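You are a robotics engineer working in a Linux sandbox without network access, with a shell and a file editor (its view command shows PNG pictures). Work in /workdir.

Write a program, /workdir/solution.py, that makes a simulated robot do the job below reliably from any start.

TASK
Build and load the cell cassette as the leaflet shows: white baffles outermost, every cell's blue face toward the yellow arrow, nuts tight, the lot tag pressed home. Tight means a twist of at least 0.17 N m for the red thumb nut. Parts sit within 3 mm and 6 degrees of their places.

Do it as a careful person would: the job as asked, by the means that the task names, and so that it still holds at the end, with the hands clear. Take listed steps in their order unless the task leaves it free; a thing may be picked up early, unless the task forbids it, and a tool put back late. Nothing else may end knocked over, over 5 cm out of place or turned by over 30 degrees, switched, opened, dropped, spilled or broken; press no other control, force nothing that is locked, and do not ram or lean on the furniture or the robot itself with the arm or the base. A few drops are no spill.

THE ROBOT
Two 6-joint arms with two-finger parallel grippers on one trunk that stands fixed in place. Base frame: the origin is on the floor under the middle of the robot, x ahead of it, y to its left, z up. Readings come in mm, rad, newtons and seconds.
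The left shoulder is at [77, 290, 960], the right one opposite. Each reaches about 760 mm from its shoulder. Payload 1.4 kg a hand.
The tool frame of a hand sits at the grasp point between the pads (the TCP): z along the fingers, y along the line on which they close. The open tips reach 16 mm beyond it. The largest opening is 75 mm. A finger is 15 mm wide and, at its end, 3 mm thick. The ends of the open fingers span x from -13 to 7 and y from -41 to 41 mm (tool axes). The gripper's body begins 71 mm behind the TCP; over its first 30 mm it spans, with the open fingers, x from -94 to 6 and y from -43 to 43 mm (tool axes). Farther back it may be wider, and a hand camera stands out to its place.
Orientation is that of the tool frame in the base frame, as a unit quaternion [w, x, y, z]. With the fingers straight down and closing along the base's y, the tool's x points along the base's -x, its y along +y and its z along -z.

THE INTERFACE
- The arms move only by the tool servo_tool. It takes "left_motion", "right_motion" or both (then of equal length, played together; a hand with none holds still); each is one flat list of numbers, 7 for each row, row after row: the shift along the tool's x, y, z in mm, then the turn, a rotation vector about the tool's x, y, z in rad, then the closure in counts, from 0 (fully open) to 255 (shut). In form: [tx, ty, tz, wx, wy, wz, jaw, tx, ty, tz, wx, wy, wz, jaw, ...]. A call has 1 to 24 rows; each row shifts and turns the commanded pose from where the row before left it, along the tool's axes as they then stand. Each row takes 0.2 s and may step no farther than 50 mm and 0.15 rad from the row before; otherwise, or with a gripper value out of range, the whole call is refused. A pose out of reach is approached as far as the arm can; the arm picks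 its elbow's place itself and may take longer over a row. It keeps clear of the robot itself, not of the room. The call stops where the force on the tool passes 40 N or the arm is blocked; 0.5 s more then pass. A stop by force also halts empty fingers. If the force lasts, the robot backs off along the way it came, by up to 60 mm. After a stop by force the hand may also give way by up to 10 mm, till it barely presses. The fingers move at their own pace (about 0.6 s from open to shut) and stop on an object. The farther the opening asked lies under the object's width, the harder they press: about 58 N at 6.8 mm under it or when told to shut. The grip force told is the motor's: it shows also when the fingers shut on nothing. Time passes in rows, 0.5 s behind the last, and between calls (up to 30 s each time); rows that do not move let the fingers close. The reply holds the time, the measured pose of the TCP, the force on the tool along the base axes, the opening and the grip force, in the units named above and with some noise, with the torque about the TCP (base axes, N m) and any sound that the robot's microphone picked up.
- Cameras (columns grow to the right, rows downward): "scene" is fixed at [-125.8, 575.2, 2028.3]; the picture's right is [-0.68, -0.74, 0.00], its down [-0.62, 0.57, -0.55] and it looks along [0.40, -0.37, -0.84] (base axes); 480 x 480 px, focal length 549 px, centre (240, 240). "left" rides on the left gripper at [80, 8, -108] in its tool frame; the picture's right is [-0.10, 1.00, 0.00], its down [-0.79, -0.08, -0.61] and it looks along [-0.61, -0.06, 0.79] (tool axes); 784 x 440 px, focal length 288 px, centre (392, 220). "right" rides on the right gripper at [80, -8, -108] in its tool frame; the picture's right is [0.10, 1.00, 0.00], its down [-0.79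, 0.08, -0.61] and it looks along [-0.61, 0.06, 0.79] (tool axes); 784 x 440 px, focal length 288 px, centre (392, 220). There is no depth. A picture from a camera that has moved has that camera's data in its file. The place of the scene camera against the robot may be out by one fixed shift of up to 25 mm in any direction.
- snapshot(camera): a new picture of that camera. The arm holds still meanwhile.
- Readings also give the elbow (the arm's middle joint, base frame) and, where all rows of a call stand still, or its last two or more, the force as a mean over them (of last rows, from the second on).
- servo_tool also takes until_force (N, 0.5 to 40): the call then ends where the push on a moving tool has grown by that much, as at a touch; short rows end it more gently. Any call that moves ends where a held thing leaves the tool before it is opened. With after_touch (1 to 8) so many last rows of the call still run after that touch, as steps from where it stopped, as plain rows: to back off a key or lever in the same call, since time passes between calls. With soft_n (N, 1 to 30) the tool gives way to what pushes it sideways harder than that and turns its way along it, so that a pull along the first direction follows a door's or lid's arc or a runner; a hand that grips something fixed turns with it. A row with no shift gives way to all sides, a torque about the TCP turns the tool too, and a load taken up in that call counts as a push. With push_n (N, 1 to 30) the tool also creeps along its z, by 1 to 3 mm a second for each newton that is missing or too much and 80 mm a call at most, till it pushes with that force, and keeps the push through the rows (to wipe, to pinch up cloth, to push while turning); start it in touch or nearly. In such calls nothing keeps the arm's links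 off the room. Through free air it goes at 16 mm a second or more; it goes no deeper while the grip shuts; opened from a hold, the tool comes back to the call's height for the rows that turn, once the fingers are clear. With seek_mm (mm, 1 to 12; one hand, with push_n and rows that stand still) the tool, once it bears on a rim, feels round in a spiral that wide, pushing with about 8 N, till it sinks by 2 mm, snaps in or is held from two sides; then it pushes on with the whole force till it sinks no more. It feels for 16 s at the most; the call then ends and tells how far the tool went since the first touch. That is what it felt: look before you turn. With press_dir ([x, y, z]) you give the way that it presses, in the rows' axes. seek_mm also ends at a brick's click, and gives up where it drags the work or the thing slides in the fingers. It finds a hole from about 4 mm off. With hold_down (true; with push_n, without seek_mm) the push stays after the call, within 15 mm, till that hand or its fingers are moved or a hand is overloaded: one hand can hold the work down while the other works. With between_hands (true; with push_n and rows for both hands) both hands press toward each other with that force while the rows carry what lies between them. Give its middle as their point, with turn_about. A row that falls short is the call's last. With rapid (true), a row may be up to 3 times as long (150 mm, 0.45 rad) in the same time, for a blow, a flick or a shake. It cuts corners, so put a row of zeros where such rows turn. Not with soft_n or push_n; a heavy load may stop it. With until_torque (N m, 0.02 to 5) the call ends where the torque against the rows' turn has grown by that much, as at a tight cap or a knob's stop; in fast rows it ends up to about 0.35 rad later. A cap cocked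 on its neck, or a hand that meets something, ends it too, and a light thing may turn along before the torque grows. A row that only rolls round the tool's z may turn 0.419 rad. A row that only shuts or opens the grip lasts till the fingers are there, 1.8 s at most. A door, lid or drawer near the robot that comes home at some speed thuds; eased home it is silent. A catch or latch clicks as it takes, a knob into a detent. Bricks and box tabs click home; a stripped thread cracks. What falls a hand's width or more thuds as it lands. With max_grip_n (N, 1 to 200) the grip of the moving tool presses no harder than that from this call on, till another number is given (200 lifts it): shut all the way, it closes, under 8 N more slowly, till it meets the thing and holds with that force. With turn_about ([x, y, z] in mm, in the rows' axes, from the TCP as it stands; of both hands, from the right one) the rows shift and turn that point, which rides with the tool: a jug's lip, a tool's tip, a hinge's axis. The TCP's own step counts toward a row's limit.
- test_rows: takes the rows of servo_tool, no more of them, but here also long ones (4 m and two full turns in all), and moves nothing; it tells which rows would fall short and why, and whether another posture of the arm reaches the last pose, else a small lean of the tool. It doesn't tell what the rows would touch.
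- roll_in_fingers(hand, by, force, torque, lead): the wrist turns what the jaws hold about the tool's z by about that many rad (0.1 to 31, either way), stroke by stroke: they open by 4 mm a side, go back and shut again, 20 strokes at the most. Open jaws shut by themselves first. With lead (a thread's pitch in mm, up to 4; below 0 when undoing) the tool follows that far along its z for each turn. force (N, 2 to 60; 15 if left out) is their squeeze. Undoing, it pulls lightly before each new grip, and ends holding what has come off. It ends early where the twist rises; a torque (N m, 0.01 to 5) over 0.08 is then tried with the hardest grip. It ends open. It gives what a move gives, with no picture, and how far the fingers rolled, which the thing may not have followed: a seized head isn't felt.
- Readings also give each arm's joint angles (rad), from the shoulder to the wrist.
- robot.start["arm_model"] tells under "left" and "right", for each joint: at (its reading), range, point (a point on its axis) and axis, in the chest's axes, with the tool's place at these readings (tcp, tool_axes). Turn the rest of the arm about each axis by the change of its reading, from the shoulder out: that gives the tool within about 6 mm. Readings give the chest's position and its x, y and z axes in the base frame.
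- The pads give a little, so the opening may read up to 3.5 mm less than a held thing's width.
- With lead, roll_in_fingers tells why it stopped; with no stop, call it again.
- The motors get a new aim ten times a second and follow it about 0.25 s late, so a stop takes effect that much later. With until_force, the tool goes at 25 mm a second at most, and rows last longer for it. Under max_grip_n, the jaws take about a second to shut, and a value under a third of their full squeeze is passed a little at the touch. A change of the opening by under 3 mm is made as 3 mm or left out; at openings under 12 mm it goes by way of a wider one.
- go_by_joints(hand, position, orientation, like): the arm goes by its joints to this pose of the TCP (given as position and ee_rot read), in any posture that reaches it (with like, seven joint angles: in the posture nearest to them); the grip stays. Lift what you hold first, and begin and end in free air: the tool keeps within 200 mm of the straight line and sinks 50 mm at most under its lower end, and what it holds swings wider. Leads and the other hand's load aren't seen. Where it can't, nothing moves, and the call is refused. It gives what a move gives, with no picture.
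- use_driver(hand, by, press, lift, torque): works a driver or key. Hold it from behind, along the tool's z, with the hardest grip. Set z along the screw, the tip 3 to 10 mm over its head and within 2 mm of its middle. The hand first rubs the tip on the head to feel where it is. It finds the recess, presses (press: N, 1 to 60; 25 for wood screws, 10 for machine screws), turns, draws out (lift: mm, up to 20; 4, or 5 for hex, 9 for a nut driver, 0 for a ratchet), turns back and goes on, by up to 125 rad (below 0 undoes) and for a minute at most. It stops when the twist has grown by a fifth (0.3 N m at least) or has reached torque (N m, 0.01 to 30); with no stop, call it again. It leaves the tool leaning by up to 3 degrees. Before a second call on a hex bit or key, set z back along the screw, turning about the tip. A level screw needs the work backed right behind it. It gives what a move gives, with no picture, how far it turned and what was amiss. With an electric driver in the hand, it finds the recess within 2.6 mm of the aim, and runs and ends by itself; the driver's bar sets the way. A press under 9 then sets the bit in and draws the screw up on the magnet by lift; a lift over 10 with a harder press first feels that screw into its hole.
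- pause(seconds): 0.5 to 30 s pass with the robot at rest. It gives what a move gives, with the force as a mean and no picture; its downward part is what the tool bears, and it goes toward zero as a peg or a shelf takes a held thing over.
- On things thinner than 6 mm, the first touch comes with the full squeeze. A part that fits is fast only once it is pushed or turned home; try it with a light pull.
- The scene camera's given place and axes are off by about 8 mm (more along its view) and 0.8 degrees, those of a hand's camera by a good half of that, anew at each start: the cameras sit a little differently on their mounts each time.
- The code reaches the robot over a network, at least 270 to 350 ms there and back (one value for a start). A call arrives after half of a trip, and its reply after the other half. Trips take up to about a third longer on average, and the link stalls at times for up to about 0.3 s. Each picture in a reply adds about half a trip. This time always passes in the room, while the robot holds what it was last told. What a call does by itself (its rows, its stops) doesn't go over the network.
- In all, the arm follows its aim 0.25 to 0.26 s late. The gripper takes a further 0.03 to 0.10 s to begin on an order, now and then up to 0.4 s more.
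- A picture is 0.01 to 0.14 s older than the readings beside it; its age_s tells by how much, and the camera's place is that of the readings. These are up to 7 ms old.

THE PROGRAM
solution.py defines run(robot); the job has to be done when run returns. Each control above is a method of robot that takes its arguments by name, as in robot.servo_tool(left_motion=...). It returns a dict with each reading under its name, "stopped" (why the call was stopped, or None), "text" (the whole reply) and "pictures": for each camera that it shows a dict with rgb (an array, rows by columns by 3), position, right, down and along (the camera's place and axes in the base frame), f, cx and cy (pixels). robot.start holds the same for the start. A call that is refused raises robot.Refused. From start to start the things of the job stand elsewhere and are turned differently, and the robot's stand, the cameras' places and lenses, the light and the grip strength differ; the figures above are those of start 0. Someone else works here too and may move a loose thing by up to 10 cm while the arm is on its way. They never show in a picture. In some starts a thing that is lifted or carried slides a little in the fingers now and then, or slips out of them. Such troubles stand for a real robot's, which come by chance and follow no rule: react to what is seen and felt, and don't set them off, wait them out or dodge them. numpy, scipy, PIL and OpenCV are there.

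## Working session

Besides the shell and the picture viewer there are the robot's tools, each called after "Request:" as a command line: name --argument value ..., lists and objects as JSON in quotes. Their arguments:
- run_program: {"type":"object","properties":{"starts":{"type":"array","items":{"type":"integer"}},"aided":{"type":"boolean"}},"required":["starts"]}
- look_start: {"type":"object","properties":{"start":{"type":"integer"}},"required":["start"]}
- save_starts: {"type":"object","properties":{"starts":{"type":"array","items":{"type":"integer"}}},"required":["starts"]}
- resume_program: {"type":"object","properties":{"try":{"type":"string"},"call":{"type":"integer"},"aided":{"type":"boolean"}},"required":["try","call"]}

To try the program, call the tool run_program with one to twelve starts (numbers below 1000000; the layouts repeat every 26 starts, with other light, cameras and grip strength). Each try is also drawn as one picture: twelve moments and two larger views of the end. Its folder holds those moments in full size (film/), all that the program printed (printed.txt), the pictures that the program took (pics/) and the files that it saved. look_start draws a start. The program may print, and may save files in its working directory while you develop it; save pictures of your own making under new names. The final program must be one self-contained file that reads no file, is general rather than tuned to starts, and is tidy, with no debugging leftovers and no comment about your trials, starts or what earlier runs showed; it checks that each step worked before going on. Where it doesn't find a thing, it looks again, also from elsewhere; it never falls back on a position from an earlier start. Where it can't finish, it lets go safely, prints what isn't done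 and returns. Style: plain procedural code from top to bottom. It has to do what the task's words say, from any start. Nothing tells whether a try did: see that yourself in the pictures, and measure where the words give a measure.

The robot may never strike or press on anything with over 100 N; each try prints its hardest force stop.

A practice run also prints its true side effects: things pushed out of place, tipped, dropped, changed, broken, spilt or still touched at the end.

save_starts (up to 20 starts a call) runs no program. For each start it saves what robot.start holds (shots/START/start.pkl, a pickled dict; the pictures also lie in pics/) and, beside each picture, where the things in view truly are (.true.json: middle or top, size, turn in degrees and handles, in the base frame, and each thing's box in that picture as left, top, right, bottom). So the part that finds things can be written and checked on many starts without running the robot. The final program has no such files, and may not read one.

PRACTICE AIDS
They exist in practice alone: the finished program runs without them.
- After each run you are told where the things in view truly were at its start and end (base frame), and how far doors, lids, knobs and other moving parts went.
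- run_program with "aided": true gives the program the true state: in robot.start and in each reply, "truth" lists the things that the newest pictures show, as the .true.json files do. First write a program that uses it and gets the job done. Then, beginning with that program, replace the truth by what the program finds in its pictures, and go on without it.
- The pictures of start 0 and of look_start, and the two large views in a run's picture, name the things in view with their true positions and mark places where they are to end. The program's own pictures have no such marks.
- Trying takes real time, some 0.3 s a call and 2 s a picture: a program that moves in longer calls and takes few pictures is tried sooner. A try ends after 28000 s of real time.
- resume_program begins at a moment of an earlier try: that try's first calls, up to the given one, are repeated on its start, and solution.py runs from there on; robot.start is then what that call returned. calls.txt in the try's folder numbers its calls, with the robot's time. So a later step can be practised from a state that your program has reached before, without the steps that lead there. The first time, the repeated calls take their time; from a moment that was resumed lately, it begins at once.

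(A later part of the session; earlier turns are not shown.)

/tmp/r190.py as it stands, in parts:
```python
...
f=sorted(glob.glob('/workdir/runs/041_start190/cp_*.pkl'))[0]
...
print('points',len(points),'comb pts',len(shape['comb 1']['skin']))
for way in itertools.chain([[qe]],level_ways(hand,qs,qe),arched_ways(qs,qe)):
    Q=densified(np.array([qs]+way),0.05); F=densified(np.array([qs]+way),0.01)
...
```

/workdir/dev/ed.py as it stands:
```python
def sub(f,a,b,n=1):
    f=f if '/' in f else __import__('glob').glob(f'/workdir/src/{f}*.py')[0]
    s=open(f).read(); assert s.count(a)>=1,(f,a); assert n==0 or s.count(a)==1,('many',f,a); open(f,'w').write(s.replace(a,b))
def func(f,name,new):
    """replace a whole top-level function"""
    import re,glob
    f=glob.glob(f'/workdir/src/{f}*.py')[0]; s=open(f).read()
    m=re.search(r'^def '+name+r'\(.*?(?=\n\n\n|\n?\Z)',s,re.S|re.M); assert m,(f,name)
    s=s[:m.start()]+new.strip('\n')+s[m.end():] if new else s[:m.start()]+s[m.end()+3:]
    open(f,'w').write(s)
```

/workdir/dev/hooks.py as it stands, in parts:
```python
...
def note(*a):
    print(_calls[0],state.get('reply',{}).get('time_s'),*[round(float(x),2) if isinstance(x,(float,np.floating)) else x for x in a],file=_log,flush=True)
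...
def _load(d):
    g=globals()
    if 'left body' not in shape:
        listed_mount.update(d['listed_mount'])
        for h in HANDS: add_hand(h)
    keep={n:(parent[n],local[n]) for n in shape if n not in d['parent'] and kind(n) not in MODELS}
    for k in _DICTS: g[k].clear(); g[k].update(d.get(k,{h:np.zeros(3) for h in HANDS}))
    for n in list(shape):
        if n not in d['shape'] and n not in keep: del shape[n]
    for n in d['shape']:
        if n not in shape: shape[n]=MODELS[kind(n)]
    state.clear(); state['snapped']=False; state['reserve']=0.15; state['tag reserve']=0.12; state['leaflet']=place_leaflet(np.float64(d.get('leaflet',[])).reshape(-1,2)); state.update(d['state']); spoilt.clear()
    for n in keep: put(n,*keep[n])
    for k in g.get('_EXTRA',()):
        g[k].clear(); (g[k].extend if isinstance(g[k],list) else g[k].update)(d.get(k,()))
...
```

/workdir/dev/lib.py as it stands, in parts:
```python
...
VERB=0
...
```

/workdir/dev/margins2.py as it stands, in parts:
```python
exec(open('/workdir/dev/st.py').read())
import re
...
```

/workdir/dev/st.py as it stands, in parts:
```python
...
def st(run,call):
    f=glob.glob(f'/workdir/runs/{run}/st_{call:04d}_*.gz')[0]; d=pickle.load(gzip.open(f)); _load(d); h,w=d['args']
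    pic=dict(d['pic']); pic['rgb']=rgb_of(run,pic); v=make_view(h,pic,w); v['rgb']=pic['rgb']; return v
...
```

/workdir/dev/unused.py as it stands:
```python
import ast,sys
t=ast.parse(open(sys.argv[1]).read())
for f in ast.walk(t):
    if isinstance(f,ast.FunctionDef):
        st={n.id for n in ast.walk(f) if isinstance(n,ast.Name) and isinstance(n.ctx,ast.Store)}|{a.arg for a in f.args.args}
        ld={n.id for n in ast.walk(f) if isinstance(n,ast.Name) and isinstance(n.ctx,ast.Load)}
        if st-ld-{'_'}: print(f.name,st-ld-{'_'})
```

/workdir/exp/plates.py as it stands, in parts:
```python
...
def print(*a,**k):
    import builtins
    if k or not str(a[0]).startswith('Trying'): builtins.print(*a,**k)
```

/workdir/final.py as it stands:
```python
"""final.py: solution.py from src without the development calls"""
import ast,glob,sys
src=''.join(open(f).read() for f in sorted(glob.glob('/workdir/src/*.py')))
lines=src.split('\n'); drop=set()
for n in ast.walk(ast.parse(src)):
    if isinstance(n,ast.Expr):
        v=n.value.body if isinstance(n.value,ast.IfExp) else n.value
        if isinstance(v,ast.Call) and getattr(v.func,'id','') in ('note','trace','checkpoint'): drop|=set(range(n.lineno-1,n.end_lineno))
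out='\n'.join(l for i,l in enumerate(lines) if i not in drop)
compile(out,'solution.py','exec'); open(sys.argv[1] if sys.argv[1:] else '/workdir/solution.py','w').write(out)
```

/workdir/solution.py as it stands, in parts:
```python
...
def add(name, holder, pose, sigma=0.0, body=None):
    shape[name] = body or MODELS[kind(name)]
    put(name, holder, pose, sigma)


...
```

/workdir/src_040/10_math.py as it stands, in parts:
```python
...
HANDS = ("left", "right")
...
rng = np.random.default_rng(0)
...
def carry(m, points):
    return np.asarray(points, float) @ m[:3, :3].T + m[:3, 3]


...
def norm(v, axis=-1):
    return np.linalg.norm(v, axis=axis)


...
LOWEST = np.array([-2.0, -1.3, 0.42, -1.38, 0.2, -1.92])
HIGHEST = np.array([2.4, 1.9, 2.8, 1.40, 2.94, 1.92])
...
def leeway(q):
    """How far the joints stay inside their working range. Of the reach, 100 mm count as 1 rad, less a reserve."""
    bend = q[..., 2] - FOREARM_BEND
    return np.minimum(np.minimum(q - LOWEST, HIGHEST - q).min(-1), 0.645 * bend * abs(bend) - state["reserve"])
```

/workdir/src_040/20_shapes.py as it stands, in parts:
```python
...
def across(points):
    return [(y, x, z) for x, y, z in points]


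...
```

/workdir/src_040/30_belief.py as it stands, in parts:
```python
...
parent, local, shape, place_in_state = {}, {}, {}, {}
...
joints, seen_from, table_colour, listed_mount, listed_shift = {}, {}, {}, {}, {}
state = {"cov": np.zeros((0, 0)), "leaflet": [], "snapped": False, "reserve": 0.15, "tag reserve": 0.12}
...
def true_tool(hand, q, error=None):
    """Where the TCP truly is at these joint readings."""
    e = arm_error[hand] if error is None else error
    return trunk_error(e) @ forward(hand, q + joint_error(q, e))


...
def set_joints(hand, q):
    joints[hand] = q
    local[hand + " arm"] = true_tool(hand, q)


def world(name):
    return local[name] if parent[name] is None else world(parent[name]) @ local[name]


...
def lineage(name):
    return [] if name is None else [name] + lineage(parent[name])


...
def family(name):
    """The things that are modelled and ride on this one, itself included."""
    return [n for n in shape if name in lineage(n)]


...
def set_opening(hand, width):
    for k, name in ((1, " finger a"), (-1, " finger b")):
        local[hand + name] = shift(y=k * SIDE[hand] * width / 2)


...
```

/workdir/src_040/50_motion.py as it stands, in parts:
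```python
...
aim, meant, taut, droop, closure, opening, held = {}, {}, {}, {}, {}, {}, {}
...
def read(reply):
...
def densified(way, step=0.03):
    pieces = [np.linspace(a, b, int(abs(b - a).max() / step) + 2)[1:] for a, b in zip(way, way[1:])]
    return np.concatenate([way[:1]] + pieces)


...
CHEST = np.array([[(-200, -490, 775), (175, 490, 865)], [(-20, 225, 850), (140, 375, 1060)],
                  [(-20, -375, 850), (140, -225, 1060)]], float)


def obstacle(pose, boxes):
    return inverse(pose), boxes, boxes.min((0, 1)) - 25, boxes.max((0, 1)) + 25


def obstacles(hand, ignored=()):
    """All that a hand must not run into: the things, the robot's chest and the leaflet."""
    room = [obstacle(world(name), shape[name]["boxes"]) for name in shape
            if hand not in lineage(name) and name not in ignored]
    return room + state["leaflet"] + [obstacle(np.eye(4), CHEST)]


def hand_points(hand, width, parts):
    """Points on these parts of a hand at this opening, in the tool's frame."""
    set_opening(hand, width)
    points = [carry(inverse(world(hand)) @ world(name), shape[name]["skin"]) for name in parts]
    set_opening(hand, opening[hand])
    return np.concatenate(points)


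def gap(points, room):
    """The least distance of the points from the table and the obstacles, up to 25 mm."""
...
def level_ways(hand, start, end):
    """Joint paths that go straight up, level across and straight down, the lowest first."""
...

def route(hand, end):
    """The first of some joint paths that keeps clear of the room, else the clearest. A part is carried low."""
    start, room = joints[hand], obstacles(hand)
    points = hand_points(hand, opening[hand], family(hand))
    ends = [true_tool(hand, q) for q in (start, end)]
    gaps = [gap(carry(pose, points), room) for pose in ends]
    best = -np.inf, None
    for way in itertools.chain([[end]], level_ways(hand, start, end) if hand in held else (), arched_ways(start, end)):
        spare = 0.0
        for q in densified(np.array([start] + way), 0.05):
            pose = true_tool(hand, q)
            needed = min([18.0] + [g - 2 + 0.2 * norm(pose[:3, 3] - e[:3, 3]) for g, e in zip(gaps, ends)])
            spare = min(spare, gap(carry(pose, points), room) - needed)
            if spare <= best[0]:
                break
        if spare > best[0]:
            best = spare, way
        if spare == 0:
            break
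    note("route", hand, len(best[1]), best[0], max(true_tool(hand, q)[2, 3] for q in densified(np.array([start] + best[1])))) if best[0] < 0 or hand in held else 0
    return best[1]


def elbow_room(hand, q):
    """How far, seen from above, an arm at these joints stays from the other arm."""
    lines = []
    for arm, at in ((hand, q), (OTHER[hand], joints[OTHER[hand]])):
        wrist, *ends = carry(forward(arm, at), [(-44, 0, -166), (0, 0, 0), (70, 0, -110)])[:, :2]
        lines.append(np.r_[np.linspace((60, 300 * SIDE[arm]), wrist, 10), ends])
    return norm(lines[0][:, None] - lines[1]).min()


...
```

```bash
cd /workdir && export OMP_NUM_THREADS=1 OPENBLAS_NUM_THREADS=1; cat > /tmp/e.py <<'EOF'
exec(open('/workdir/dev/ed.py').read())
func('50','arched_ways','''
def arch(start, end, rise, fold):
    """A joint path that lifts the arm at the shoulder and folds it at the elbow while it goes across."""
    step = np.array([0, -rise - fold * 0.55, fold, rise - fold * 0.45, 0, 0])
    return [(q + step).clip(np.minimum(LOWEST, q), np.maximum(HIGHEST, q)) for q in (start, end)] + [end]


def swerving_ways(hand, start, end):
    """Random arches that swerve halfway, but not out of reach or toward the other arm."""
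    room = min(170, elbow_room(hand, start), elbow_room(hand, end))
    for size in np.linspace(0.3, 1, 120):
        first, *onward = arch(start, end, *rng.uniform(0, (0.4, 0.6)))
        halfway = (first + onward[0]) / 2 + size * rng.normal(0, (0.15, 0.15, 0.2, 0.35, 0.35, 0.5))
        if leeway(halfway) > 0 and elbow_room(hand, halfway) >= room:
            yield [first, halfway, *onward]
''')
func('50','route','''
def route(hand, end):
    """The first of some joint paths that keeps clear of the room, else the clearest. A part is carried low."""
    start, room = joints[hand], obstacles(hand)
    points = hand_points(hand, opening[hand], family(hand))
    ends = [true_tool(hand, q) for q in (start, end)]
    gaps = [gap(carry(pose, points), room) for pose in ends]
    arches = [arch(start, end, rise, fold) for rise, fold in ARCHES]
    best = -np.inf, None
    for k, way in enumerate(itertools.chain([[end]], level_ways(hand, start, end) if hand in held else (), arches,
                                            swerving_ways(hand, start, end))):
        spare = 0.0
        for q in densified(np.array([start] + way), 0.05):
            pose = true_tool(hand, q)
            needed = min([18.0] + [g - 2 + 0.2 * norm(pose[:3, 3] - e[:3, 3]) for g, e in zip(gaps, ends)])
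            spare = min(spare, gap(carry(pose, points), room) - needed)
            if spare <= best[0]:
                break
        if spare > best[0]:
            best = spare, way
        if best[0] == 0 or best[0] > -4 and (way is arches[-1] or len(way) == 4):
            break
    note("route", hand, len(best[1]), best[0], max(true_tool(hand, q)[2, 3] for q in densified(np.array([start] + best[1])))) if best[0] < 0 or hand in held else 0
    return best[1]
''')
sub('50','''                  [(-20, -375, 850), (140, -225, 1060)]], float)
''','''                  [(-20, -375, 850), (140, -225, 1060)]], float)
ARCHES = ((0.08, 0), (0.16, 0), (0.1, 0.4), (0.27, 0), (0.22, 0.4), (0.4, 0.2), (0.3, 0.8))
''')
EOF
python /tmp/e.py; cat > /tmp/rt.py <<'EOF'
exec(open('/tmp/r190.py').read().split("hand='left'")[0]); VERB=0
def worst(hand,w):
    points=hand_points(hand,opening[hand],family(hand)); out=(99,'')
    for q in densified(np.array([joints[hand]]+w),0.03):
        P=carry(true_tool(hand,q),points)
        for n,room in [('table',[]),('chest',[obstacle(np.eye(4),CHEST)]),('leaflet',state['leaflet'])]+[(n,[obstacle(world(n),shape[n]['boxes'])]) for n in shape if hand not in lineage(n)]:
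            g=gap(P,room)
            if g<out[0]: out=(round(g,1),n)
    return out
sw=swerving_ways
def test(label,hand,qe):
    global swerving_ways
    swerving_ways=lambda *a:(); w=route(hand,qe); a=worst(hand,w); swerving_ways=sw; res=[]
    for k in range(3):
        t=time.time(); w=route(hand,qe); t=time.time()-t; res.append((len(w),worst(hand,w),int(max(true_tool(hand,q)[2,3] for q in densified(np.array([joints[hand]]+w)))),round(t,1)))
    print(label,hand,held,'old',a,'new',res,flush=True)
test('190','left',qe)
for l in os.popen("grep -H ' route ' /workdir/runs/039_*/log.txt | awk '$6<-4'"):
    r=l.split('/')[3]; p=l.split(':')[1].split(); c=int(p[0]); hand=p[3]
    fs=sorted(glob.glob(f'/workdir/runs/{r}/st_*_{hand}.gz')); num=lambda f:int(f.split('/')[-1][3:7])
    nxt=[f for f in fs if num(f)>c]; prv=[f for f in sorted(glob.glob(f'/workdir/runs/{r}/st_*.gz')) if num(f)<=c]
    if not nxt: continue
    qs=pickle.load(gzip.open(prv[-1]))['joints'][hand]; _load(pickle.load(gzip.open(nxt[0]))); qe=joints[hand].copy(); set_joints(hand,qs)
    for h in HANDS: set_joints(h,joints[h]); set_opening(h,opening[h])
    test(f'{r}:{c} {p[5]}',hand,qe)
EOF
timeout 570 python /tmp/rt.py 2>&1 | grep -v "^ *fit\|tooth\|^find" | sed 's/np.float64//g' | cut -c1-220
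```

```text
True (633, 120, -76)
end tool [328. 279. 805.] [ 0.53  0.54  2.13  0.74  2.09 -1.04]
start tool [609. 195. 770.] [-0.02  1.29  0.79  0.97  1.08  1.79]
190 left {'left': 'comb 1'} old ((2.9), 'base') new [(4, ((14.3), 'comb 2'), 943, 2.6), (4, ((14.3), 'comb 2'), 944, 1.1), (4, ((14.3), 'comb 2'), 973, 2.5)]
039_start152:335 -11.63 right {} old ((6.5), 'chest') new [(4, ((9.3), 'chest'), 887, 1.1), (4, ((8.4), 'chest'), 903, 0.9), (4, ((6.7), 'chest'), 928, 0.8)]
039_start167:325 -8.9 right {} old ((7.3), 'chest') new [(3, ((7.3), 'chest'), 926, 5.6), (4, ((5.1), 'chest'), 925, 5.4), (4, ((7.8), 'chest'), 920, 5.4)]
039_start167:336 -5.26 right {'right': 'comb 2'} old ((4.7), 'end plate 1') new [(4, ((4.7), 'end plate 1'), 962, 1.5), (4, ((4.7), 'end plate 1'), 960, 0.9), (4, ((4.7), 'end plate 1'), 948, 0.9)]
039_start167:752 -13.34 right {} old ((4.2), 'chest') new [(4, ((7.8), 'chest'), 919, 0.6), (4, ((16.4), 'chest'), 918, 0.4), (4, ((11.5), 'chest'), 1007, 0.4)]
039_start169:561 -4.92 left {'right': 'baffle 1'} old ((0.0), 'right body') new [(1, ((0.0), 'right body'), 854, 1.6), (1, ((0.0), 'right body'), 854, 1.5), (1, ((0.0), 'right body'), 854, 1.6)]
039_start169:1134 -6.12 right {'left': 'nut 1'} old (25.0, 'table') new [(1, (25.0, 'table'), 899, 0.0), (1, (25.0, 'table'), 899, 0.0), (1, (25.0, 'table'), 899, 0.0)]
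039_start175:236 -18.0 right {'left': 'end plate 2'} old ((0.0), 'chest') new [(4, ((0.0), 'chest'), 977, 1.2), (4, ((0.0), 'chest'), 968, 1.2), (4, ((10.1), 'chest'), 1066, 1.2)]
039_start175:270 -18.0 right {'left': 'comb 1'} old ((0.0), 'chest') new [(4, ((0.0), 'chest'), 952, 0.4), (4, ((6.8), 'chest'), 952, 0.3), (4, ((1.9), 'chest'), 974, 0.3)]
039_start175:388 -6.98 left {'right': 'baffle 2'} old ((12.1), 'chest') new [(4, ((14.3), 'chest'), 1029, 1.5), (4, ((14.7), 'chest'), 974, 0.4), (4, ((14.3), 'chest'), 986, 0.6)]
039_start177:333 -5.67 right {} old ((12.5), 'chest') new [(3, ((12.5), 'chest'), 934, 0.7), (4, ((15.9), 'chest'), 941, 0.5), (3, ((12.5), 'chest'), 934, 0.7)]
```

```bash
cd /workdir && export OMP_NUM_THREADS=1 OPENBLAS_NUM_THREADS=1; cat > /tmp/e.py <<'EOF'
exec(open('/workdir/dev/ed.py').read())
sub('50','''ARCHES = ((0.08, 0), (0.16, 0), (0.1, 0.4), (0.27, 0), (0.22, 0.4), (0.4, 0.2), (0.3, 0.8))
''','')
sub('50','''def route(hand, end):
    """The first of some joint paths that keeps clear of the room, else the clearest. A part is carried low."""
''','''def ways_between(hand, start, end):
    """Joint paths in the order of preference. A part is carried low, and round an obstacle if need be."""
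    yield [end]
    if hand in held:
        yield from level_ways(hand, start, end)
    for rise, fold in ((0.08, 0), (0.16, 0), (0.1, 0.4), (0.27, 0), (0.22, 0.4), (0.4, 0.2), (0.3, 0.8)):
        yield arch(start, end, rise, fold)
    if hand in held:
        yield from swerving_ways(hand, start, end)


def route(hand, end):
    """The first joint path that keeps clear of the room, else the clearest."""
''')
sub('50','''    arches = [arch(start, end, rise, fold) for rise, fold in ARCHES]
    best = -np.inf, None
    for k, way in enumerate(itertools.chain([[end]], level_ways(hand, start, end) if hand in held else (), arches,
                                            swerving_ways(hand, start, end))):
''','''    best = -np.inf, None
    for way in ways_between(hand, start, end):
''')
sub('50','''        if best[0] == 0 or best[0] > -4 and (way is arches[-1] or len(way) == 4):
''','''        if spare == 0:
''')
EOF
python /tmp/e.py; diff src_040/50_motion.py src/50_motion.py; sed -i "s/awk '\$6<-4'/awk '\$6<-0.3'/; s/    test(f'{r}/    if hand in held: test(f'{r}/" /tmp/rt.py; timeout 570 python /tmp/rt.py 2>&1 | grep -v "^ *fit\|tooth\|^find" | sed 's/np.float64//g' | cut -c1-220; grep -n "ways_between\|def arch\| arch\b" src/*.py | head
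```

```text
214c214,234
< def arched_ways(start, end):
---
> def arch(start, end, rise, fold):
>     """A joint path that lifts the arm at the shoulder and folds it at the elbow while it goes across."""
>     step = np.array([0, -rise - fold * 0.55, fold, rise - fold * 0.45, 0, 0])
>     return [(q + step).clip(np.minimum(LOWEST, q), np.maximum(HIGHEST, q)) for q in (start, end)] + [end]
> 
> 
> def swerving_ways(hand, start, end):
>     """Random arches that swerve halfway, but not out of reach or toward the other arm."""
>     room = min(170, elbow_room(hand, start), elbow_room(hand, end))
>     for size in np.linspace(0.3, 1, 120):
>         first, *onward = arch(start, end, *rng.uniform(0, (0.4, 0.6)))
>         halfway = (first + onward[0]) / 2 + size * rng.normal(0, (0.15, 0.15, 0.2, 0.35, 0.35, 0.5))
>         if leeway(halfway) > 0 and elbow_room(hand, halfway) >= room:
>             yield [first, halfway, *onward]
> 
> 
> def ways_between(hand, start, end):
>     """Joint paths in the order of preference. A part is carried low, and round an obstacle if need be."""
>     yield [end]
>     if hand in held:
>         yield from level_ways(hand, start, end)
216,217c236,238
<         arch = np.array([0, -rise - fold * 0.55, fold, rise - fold * 0.45, 0, 0])
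<         yield [(q + arch).clip(np.minimum(LOWEST, q), np.maximum(HIGHEST, q)) for q in (start, end)] + [end]
---
>         yield arch(start, end, rise, fold)
>     if hand in held:
>         yield from swerving_ways(hand, start, end)
221c242
<     """The first of some joint paths that keeps clear of the room, else the clearest. A part is carried low."""
---
>     """The first joint path that keeps clear of the room, else the clearest."""
227c248
<     for way in itertools.chain([[end]], level_ways(hand, start, end) if hand in held else (), arched_ways(start, end)):
---
>     for way in ways_between(hand, start, end):
True (633, 120, -76)
end tool [328. 279. 805.] [ 0.53  0.54  2.13  0.74  2.09 -1.04]
start tool [609. 195. 770.] [-0.02  1.29  0.79  0.97  1.08  1.79]
190 left {'left': 'comb 1'} old ((2.9), 'base') new [(4, ((14.3), 'comb 2'), 946, 3.3), (4, ((14.3), 'comb 2'), 950, 3.1), (4, ((14.3), 'comb 2'), 917, 3.9)]
039_start152:346 -2.64 right {'right': 'baffle 1'} old ((1.5), 'rack') new [(4, ((1.5), 'rack'), 1069, 1.0), (3, ((1.5), 'rack'), 954, 0.9), (4, ((1.5), 'rack'), 1043, 0.6)]
039_start152:412 -3.89 right {'right': 'cell 6'} old ((1.4), 'cell 2') new [(3, ((1.4), 'cell 2'), 1001, 1.0), (3, ((1.4), 'cell 2'), 1001, 1.1), (4, ((2.7), 'rack'), 1075, 1.1)]
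039_start167:336 -5.26 right {'right': 'comb 2'} old ((4.7), 'end plate 1') new [(4, ((4.7), 'end plate 1'), 953, 1.2), (4, ((4.7), 'end plate 1'), 961, 1.1), (4, ((4.7), 'end plate 1'), 975, 1.1)]
039_start167:425 -0.88 right {'right': 'baffle 1'} old ((0.1), 'rack') new [(4, ((0.1), 'rack'), 1009, 0.9), (4, ((0.1), 'rack'), 1002, 0.8), (4, ((0.1), 'rack'), 1001, 0.5)]
039_start169:588 -2.75 right {'right': 'baffle 1'} old ((1.5), 'rack') new [(3, ((1.5), 'rack'), 949, 0.6), (3, ((1.5), 'rack'), 949, 0.4), (3, ((1.5), 'rack'), 949, 0.4)]
039_start173:325 -3.22 right {'right': 'baffle 1'} old ((1.2), 'cell 5') new [(4, ((1.7), 'rack'), 1063, 1.1), (4, ((1.7), 'rack'), 1035, 1.1), (4, ((1.7), 'rack'), 1082, 0.9)]
039_start174:57 -1.47 right {'right': 'tag'} old ((16.5), 'chest') new [(20, ((16.5), 'chest'), 881, 1.0), (20, ((16.5), 'chest'), 881, 1.0), (20, ((16.5), 'chest'), 881, 0.7)]
039_start177:113 -1.31 right {'right': 'nut 1'} old ((15.2), 'base') new [(4, ((15.2), 'base'), 880, 0.7), (4, ((15.2), 'base'), 926, 0.7), (4, ((15.2), 'base'), 921, 0.7)]
039_start177:344 -2.41 right {'right': 'baffle 2'} old ((0.4), 'rack') new [(4, ((0.4), 'rack'), 1087, 1.7), (4, ((0.4), 'rack'), 1025, 1.7), (4, ((0.4), 'rack'), 1031, 1.7)]
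src/50_motion.py:214:def arch(start, end, rise, fold):
src/50_motion.py:224:        first, *onward = arch(start, end, *rng.uniform(0, (0.4, 0.6)))
src/50_motion.py:230:def ways_between(hand, start, end):
src/50_motion.py:236:        yield arch(start, end, rise, fold)
src/50_motion.py:248:    for way in ways_between(hand, start, end):
```

```bash
cd /workdir && export OMP_NUM_THREADS=1 OPENBLAS_NUM_THREADS=1; cat > /tmp/e.py <<'EOF'
exec(open('/workdir/dev/ed.py').read())
func('50','ways_between','''
def clearest(hand, end, ways):
    """The first of these joint paths that keeps clear of the room, else the clearest, and the clearance that it lacks."""
    start, room = joints[hand], obstacles(hand)
    points = hand_points(hand, opening[hand], family(hand))
    ends = [true_tool(hand, q) for q in (start, end)]
    gaps = [gap(carry(pose, points), room) for pose in ends]
    best, least = None, np.inf
    for way in ways:
        lack = 0.0
        for q in densified(np.array([start] + way), 0.05):
            pose = true_tool(hand, q)
            needed = min([18.0] + [g - 2 + 0.2 * norm(pose[:3, 3] - e[:3, 3]) for g, e in zip(gaps, ends)])
            lack = max(lack, needed - gap(carry(pose, points), room))
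            if lack >= least:
                break
        if lack < least:
            best, least = way, lack
        if lack == 0:
            break
    return best, least
''')
func('50','route','''
def route(hand, end):
    """A clear joint path to these joints. A part is carried low, or round an obstacle if need be."""
    start = joints[hand]
    arches = [arch(start, end, rise, fold)
              for rise, fold in ((0.08, 0), (0.16, 0), (0.1, 0.4), (0.27, 0), (0.22, 0.4), (0.4, 0.2), (0.3, 0.8))]
    way, lack = clearest(hand, end, itertools.chain([[end]], level_ways(hand, start, end) if hand in held else (), arches))
    if hand in held and lack > 7:
        way, lack = clearest(hand, end, itertools.chain([way], swerving_ways(hand, start, end)))
    note("route", hand, len(way), -lack, max(true_tool(hand, q)[2, 3] for q in densified(np.array([start] + way)))) if lack > 0 or hand in held else 0
    return way
''')
EOF
python /tmp/e.py; timeout 570 python /tmp/rt.py 2>&1 | grep -v "^ *fit\|tooth\|^find" | sed 's/np.float64//g' | cut -c1-200
cat > /tmp/same.py <<'EOF'
# the refactored route must pick the same path as the old one wherever no swerve is called for
exec(open('/workdir/dev/st.py').read()); VERB=0
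import re
old=open('/workdir/src_040/50_motion.py').read()
exec(old[old.index('def arched_ways'):old.index('def elbow_room')].replace('def route','def old_route'))
n=same=0
for r in ('039_start167','039_start175','039_start169'):
    fs=sorted(glob.glob(f'/workdir/runs/{r}/st_*.gz'))
    for a,b in list(zip(fs,fs[1:]))[::3]:
        hand=b.split('_')[-1][:-3]; qs=pickle.load(gzip.open(a))['joints'][hand]; _load(pickle.load(gzip.open(b))); qe=joints[hand].copy(); set_joints(hand,qs)
        if abs(qs-qe).max()<0.3: continue
        x,y=old_route(hand,qe),route(hand,qe); n+=1; ok=len(x)==len(y) and np.allclose(x,y); same+=ok
        if not ok: print('differs',b,held,len(x),len(y))
print(n,same)
EOF
timeout 400 python /tmp/same.py
```

```text
True (633, 120, -76)
end tool [328. 279. 805.] [ 0.53  0.54  2.13  0.74  2.09 -1.04]
start tool [609. 195. 770.] [-0.02  1.29  0.79  0.97  1.08  1.79]
190 left {'left': 'comb 1'} old ((2.9), 'base') new [(4, ((14.3), 'comb 2'), 946, 3.3), (4, ((14.3), 'comb 2'), 950, 3.3), (4, ((14.3), 'comb 2'), 917, 3.7)]
039_start152:346 -2.64 right {'right': 'baffle 1'} old ((1.5), 'rack') new [(3, ((1.5), 'rack'), 954, 0.4), (3, ((1.5), 'rack'), 954, 0.3), (3, ((1.5), 'rack'), 954, 0.3)]
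039_start152:412 -3.89 right {'right': 'cell 6'} old ((1.4), 'cell 2') new [(3, ((1.4), 'cell 2'), 1001, 0.6), (3, ((1.4), 'cell 2'), 1001, 0.4), (3, ((1.4), 'cell 2'), 1001, 0.4)]
039_start167:336 -5.26 right {'right': 'comb 2'} old ((4.7), 'end plate 1') new [(4, ((4.7), 'end plate 1'), 979, 1.2), (4, ((4.7), 'end plate 1'), 984, 1.3), (4, ((4.7), 'end plate 1'), 977, 1.2)]
039_start167:425 -0.88 right {'right': 'baffle 1'} old ((0.1), 'rack') new [(3, ((0.1), 'rack'), 942, 0.5), (3, ((0.1), 'rack'), 942, 0.5), (3, ((0.1), 'rack'), 942, 0.5)]
039_start169:588 -2.75 right {'right': 'baffle 1'} old ((1.5), 'rack') new [(3, ((1.5), 'rack'), 949, 0.5), (3, ((1.5), 'rack'), 949, 0.4), (3, ((1.5), 'rack'), 949, 0.4)]
039_start173:325 -3.22 right {'right': 'baffle 1'} old ((1.2), 'cell 5') new [(3, ((1.2), 'cell 5'), 1028, 0.5), (3, ((1.2), 'cell 5'), 1028, 0.5), (3, ((1.2), 'cell 5'), 1028, 0.5)]
039_start174:57 -1.47 right {'right': 'tag'} old ((16.5), 'chest') new [(20, ((16.5), 'chest'), 881, 0.6), (20, ((16.5), 'chest'), 881, 0.5), (20, ((16.5), 'chest'), 881, 0.5)]
039_start177:113 -1.31 right {'right': 'nut 1'} old ((15.2), 'base') new [(3, ((15.2), 'base'), 946, 0.8), (3, ((15.2), 'base'), 946, 0.7), (3, ((15.2), 'base'), 946, 0.6)]
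039_start177:344 -2.41 right {'right': 'baffle 2'} old ((0.4), 'rack') new [(3, ((0.4), 'rack'), 993, 0.5), (3, ((0.4), 'rack'), 993, 0.4), (3, ((0.4), 'rack'), 993, 0.4)]
differs /workdir/runs/039_start167/st_0339_right.gz {'right': 'comb 2'} 3 4
67 66
```

```bash
cd /workdir && ls && md5sum solution.py clean_040.py && diff -r src src_040; ls src; wc -l solution.py
```

```text
build.py
clean_040.py
crop.py
dev
ds.sh
exp
final.py
fitgeo.py
geo.py
kin.py
kin0.py
lg.sh
mdl.py
mont.py
mv
pics
ps.sh
runs
shots
sol_032_dev.txt
solution.py
src
src_032
src_034
src_035
src_037
src_039
src_040
start0
top.py
v
z.py
cd32ed3313678059bf11585155bedf58  solution.py
cd32ed3313678059bf11585155bedf58  clean_040.py
diff -r src/50_motion.py src_040/50_motion.py
214,217c214,217
< def arch(start, end, rise, fold):
<     """A joint path that lifts the arm at the shoulder and folds it at the elbow while it goes across."""
<     step = np.array([0, -rise - fold * 0.55, fold, rise - fold * 0.45, 0, 0])
<     return [(q + step).clip(np.minimum(LOWEST, q), np.maximum(HIGHEST, q)) for q in (start, end)] + [end]
---
> def arched_ways(start, end):
>     for rise, fold in ((0.08, 0), (0.16, 0), (0.1, 0.4), (0.27, 0), (0.22, 0.4), (0.4, 0.2), (0.3, 0.8)):
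>         arch = np.array([0, -rise - fold * 0.55, fold, rise - fold * 0.45, 0, 0])
>         yield [(q + arch).clip(np.minimum(LOWEST, q), np.maximum(HIGHEST, q)) for q in (start, end)] + [end]
220,231c220,221
< def swerving_ways(hand, start, end):
<     """Random arches that swerve halfway, but not out of reach or toward the other arm."""
<     room = min(170, elbow_room(hand, start), elbow_room(hand, end))
<     for size in np.linspace(0.3, 1, 120):
<         first, *onward = arch(start, end, *rng.uniform(0, (0.4, 0.6)))
<         halfway = (first + onward[0]) / 2 + size * rng.normal(0, (0.15, 0.15, 0.2, 0.35, 0.35, 0.5))
<         if leeway(halfway) > 0 and elbow_room(hand, halfway) >= room:
<             yield [first, halfway, *onward]
< 
< 
< def clearest(hand, end, ways):
<     """The first of these joint paths that keeps clear of the room, else the clearest, and the clearance that it lacks."""
---
> def route(hand, end):
>     """The first of some joint paths that keeps clear of the room, else the clearest. A part is carried low."""
236,238c226,228
<     best, least = None, np.inf
<     for way in ways:
<         lack = 0.0
---
>     best = -np.inf, None
>     for way in itertools.chain([[end]], level_ways(hand, start, end) if hand in held else (), arched_ways(start, end)):
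>         spare = 0.0
242,243c232,233
<             lack = max(lack, needed - gap(carry(pose, points), room))
<             if lack >= least:
---
>             spare = min(spare, gap(carry(pose, points), room) - needed)
>             if spare <= best[0]:
245,247c235,237
<         if lack < least:
<             best, least = way, lack
<         if lack == 0:
---
>         if spare > best[0]:
>             best = spare, way
>         if spare == 0:
249,261c239,240
<     return best, least
< 
< 
< def route(hand, end):
<     """A clear joint path to these joints. A part is carried low, or round an obstacle if need be."""
<     start = joints[hand]
<     arches = [arch(start, end, rise, fold)
<               for rise, fold in ((0.08, 0), (0.16, 0), (0.1, 0.4), (0.27, 0), (0.22, 0.4), (0.4, 0.2), (0.3, 0.8))]
<     way, lack = clearest(hand, end, itertools.chain([[end]], level_ways(hand, start, end) if hand in held else (), arches))
<     if hand in held and lack > 7:
<         way, lack = clearest(hand, end, itertools.chain([way], swerving_ways(hand, start, end)))
<     note("route", hand, len(way), -lack, max(true_tool(hand, q)[2, 3] for q in densified(np.array([start] + way)))) if lack > 0 or hand in held else 0
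<     return way
---
>     note("route", hand, len(best[1]), best[0], max(true_tool(hand, q)[2, 3] for q in densified(np.array([start] + best[1])))) if best[0] < 0 or hand in held else 0
>     return best[1]
10_math.py
20_shapes.py
30_belief.py
40_vision.py
45_find.py
47_fallen.py
50_motion.py
55_survey.py
60_plan.py
70_skills.py
75_arrange.py
80_job.py
3070 solution.py
```

```bash
cd /workdir && export OMP_NUM_THREADS=1 OPENBLAS_NUM_THREADS=1 && cp -r src src_042 && python final.py && python dev/unused.py solution.py; awk 'length>124' solution.py; diff clean_040.py solution.py; python - <<'E'
import ast,builtins,symtable
src=open('solution.py').read()
top=symtable.symtable(src,'s','exec')
g={s.get_name() for s in top.get_symbols() if s.is_assigned() or s.is_imported() or s.is_namespace()}
def walk(t):
    for s in t.get_symbols():
        if s.is_global() and s.is_assigned(): g.add(s.get_name())
    for c in t.get_children(): walk(c)
walk(top)
bad=set()
def w2(t):
    for s in t.get_symbols():
        if s.is_referenced() and (s.is_global() or t is top) and s.get_name() not in g and not hasattr(builtins,s.get_name()): bad.add((t.get_name(),s.get_name()))
    for c in t.get_children(): w2(c)
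w2(top); print('undefined',bad)
E
md5sum solution.py; cp solution.py clean_042.py
```

```text
1375,1378c1375,1378
< def arched_ways(start, end):
<     for rise, fold in ((0.08, 0), (0.16, 0), (0.1, 0.4), (0.27, 0), (0.22, 0.4), (0.4, 0.2), (0.3, 0.8)):
<         arch = np.array([0, -rise - fold * 0.55, fold, rise - fold * 0.45, 0, 0])
<         yield [(q + arch).clip(np.minimum(LOWEST, q), np.maximum(HIGHEST, q)) for q in (start, end)] + [end]
---
> def arch(start, end, rise, fold):
>     """A joint path that lifts the arm at the shoulder and folds it at the elbow while it goes across."""
>     step = np.array([0, -rise - fold * 0.55, fold, rise - fold * 0.45, 0, 0])
>     return [(q + step).clip(np.minimum(LOWEST, q), np.maximum(HIGHEST, q)) for q in (start, end)] + [end]
1381,1382c1381,1392
< def route(hand, end):
<     """The first of some joint paths that keeps clear of the room, else the clearest. A part is carried low."""
---
> def swerving_ways(hand, start, end):
>     """Random arches that swerve halfway, but not out of reach or toward the other arm."""
>     room = min(170, elbow_room(hand, start), elbow_room(hand, end))
>     for size in np.linspace(0.3, 1, 120):
>         first, *onward = arch(start, end, *rng.uniform(0, (0.4, 0.6)))
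>         halfway = (first + onward[0]) / 2 + size * rng.normal(0, (0.15, 0.15, 0.2, 0.35, 0.35, 0.5))
>         if leeway(halfway) > 0 and elbow_room(hand, halfway) >= room:
>             yield [first, halfway, *onward]
> 
> 
> def clearest(hand, end, ways):
>     """The first of these joint paths that keeps clear of the room, else the clearest, and the clearance that it lacks."""
1387,1389c1397,1399
<     best = -np.inf, None
<     for way in itertools.chain([[end]], level_ways(hand, start, end) if hand in held else (), arched_ways(start, end)):
<         spare = 0.0
---
>     best, least = None, np.inf
>     for way in ways:
>         lack = 0.0
1393,1394c1403,1404
<             spare = min(spare, gap(carry(pose, points), room) - needed)
<             if spare <= best[0]:
---
>             lack = max(lack, needed - gap(carry(pose, points), room))
>             if lack >= least:
1396,1398c1406,1408
<         if spare > best[0]:
<             best = spare, way
<         if spare == 0:
---
>         if lack < least:
>             best, least = way, lack
>         if lack == 0:
1400c1410,1421
<     return best[1]
---
>     return best, least
> 
> 
> def route(hand, end):
>     """A clear joint path to these joints. A part is carried low, or round an obstacle if need be."""
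>     start = joints[hand]
>     arches = [arch(start, end, rise, fold)
>               for rise, fold in ((0.08, 0), (0.16, 0), (0.1, 0.4), (0.27, 0), (0.22, 0.4), (0.4, 0.2), (0.3, 0.8))]
>     way, lack = clearest(hand, end, itertools.chain([[end]], level_ways(hand, start, end) if hand in held else (), arches))
>     if hand in held and lack > 7:
>         way, lack = clearest(hand, end, itertools.chain([way], swerving_ways(hand, start, end)))
>     return way
undefined set()
043a91e0574b72be247c00bd3641731b  solution.py
```

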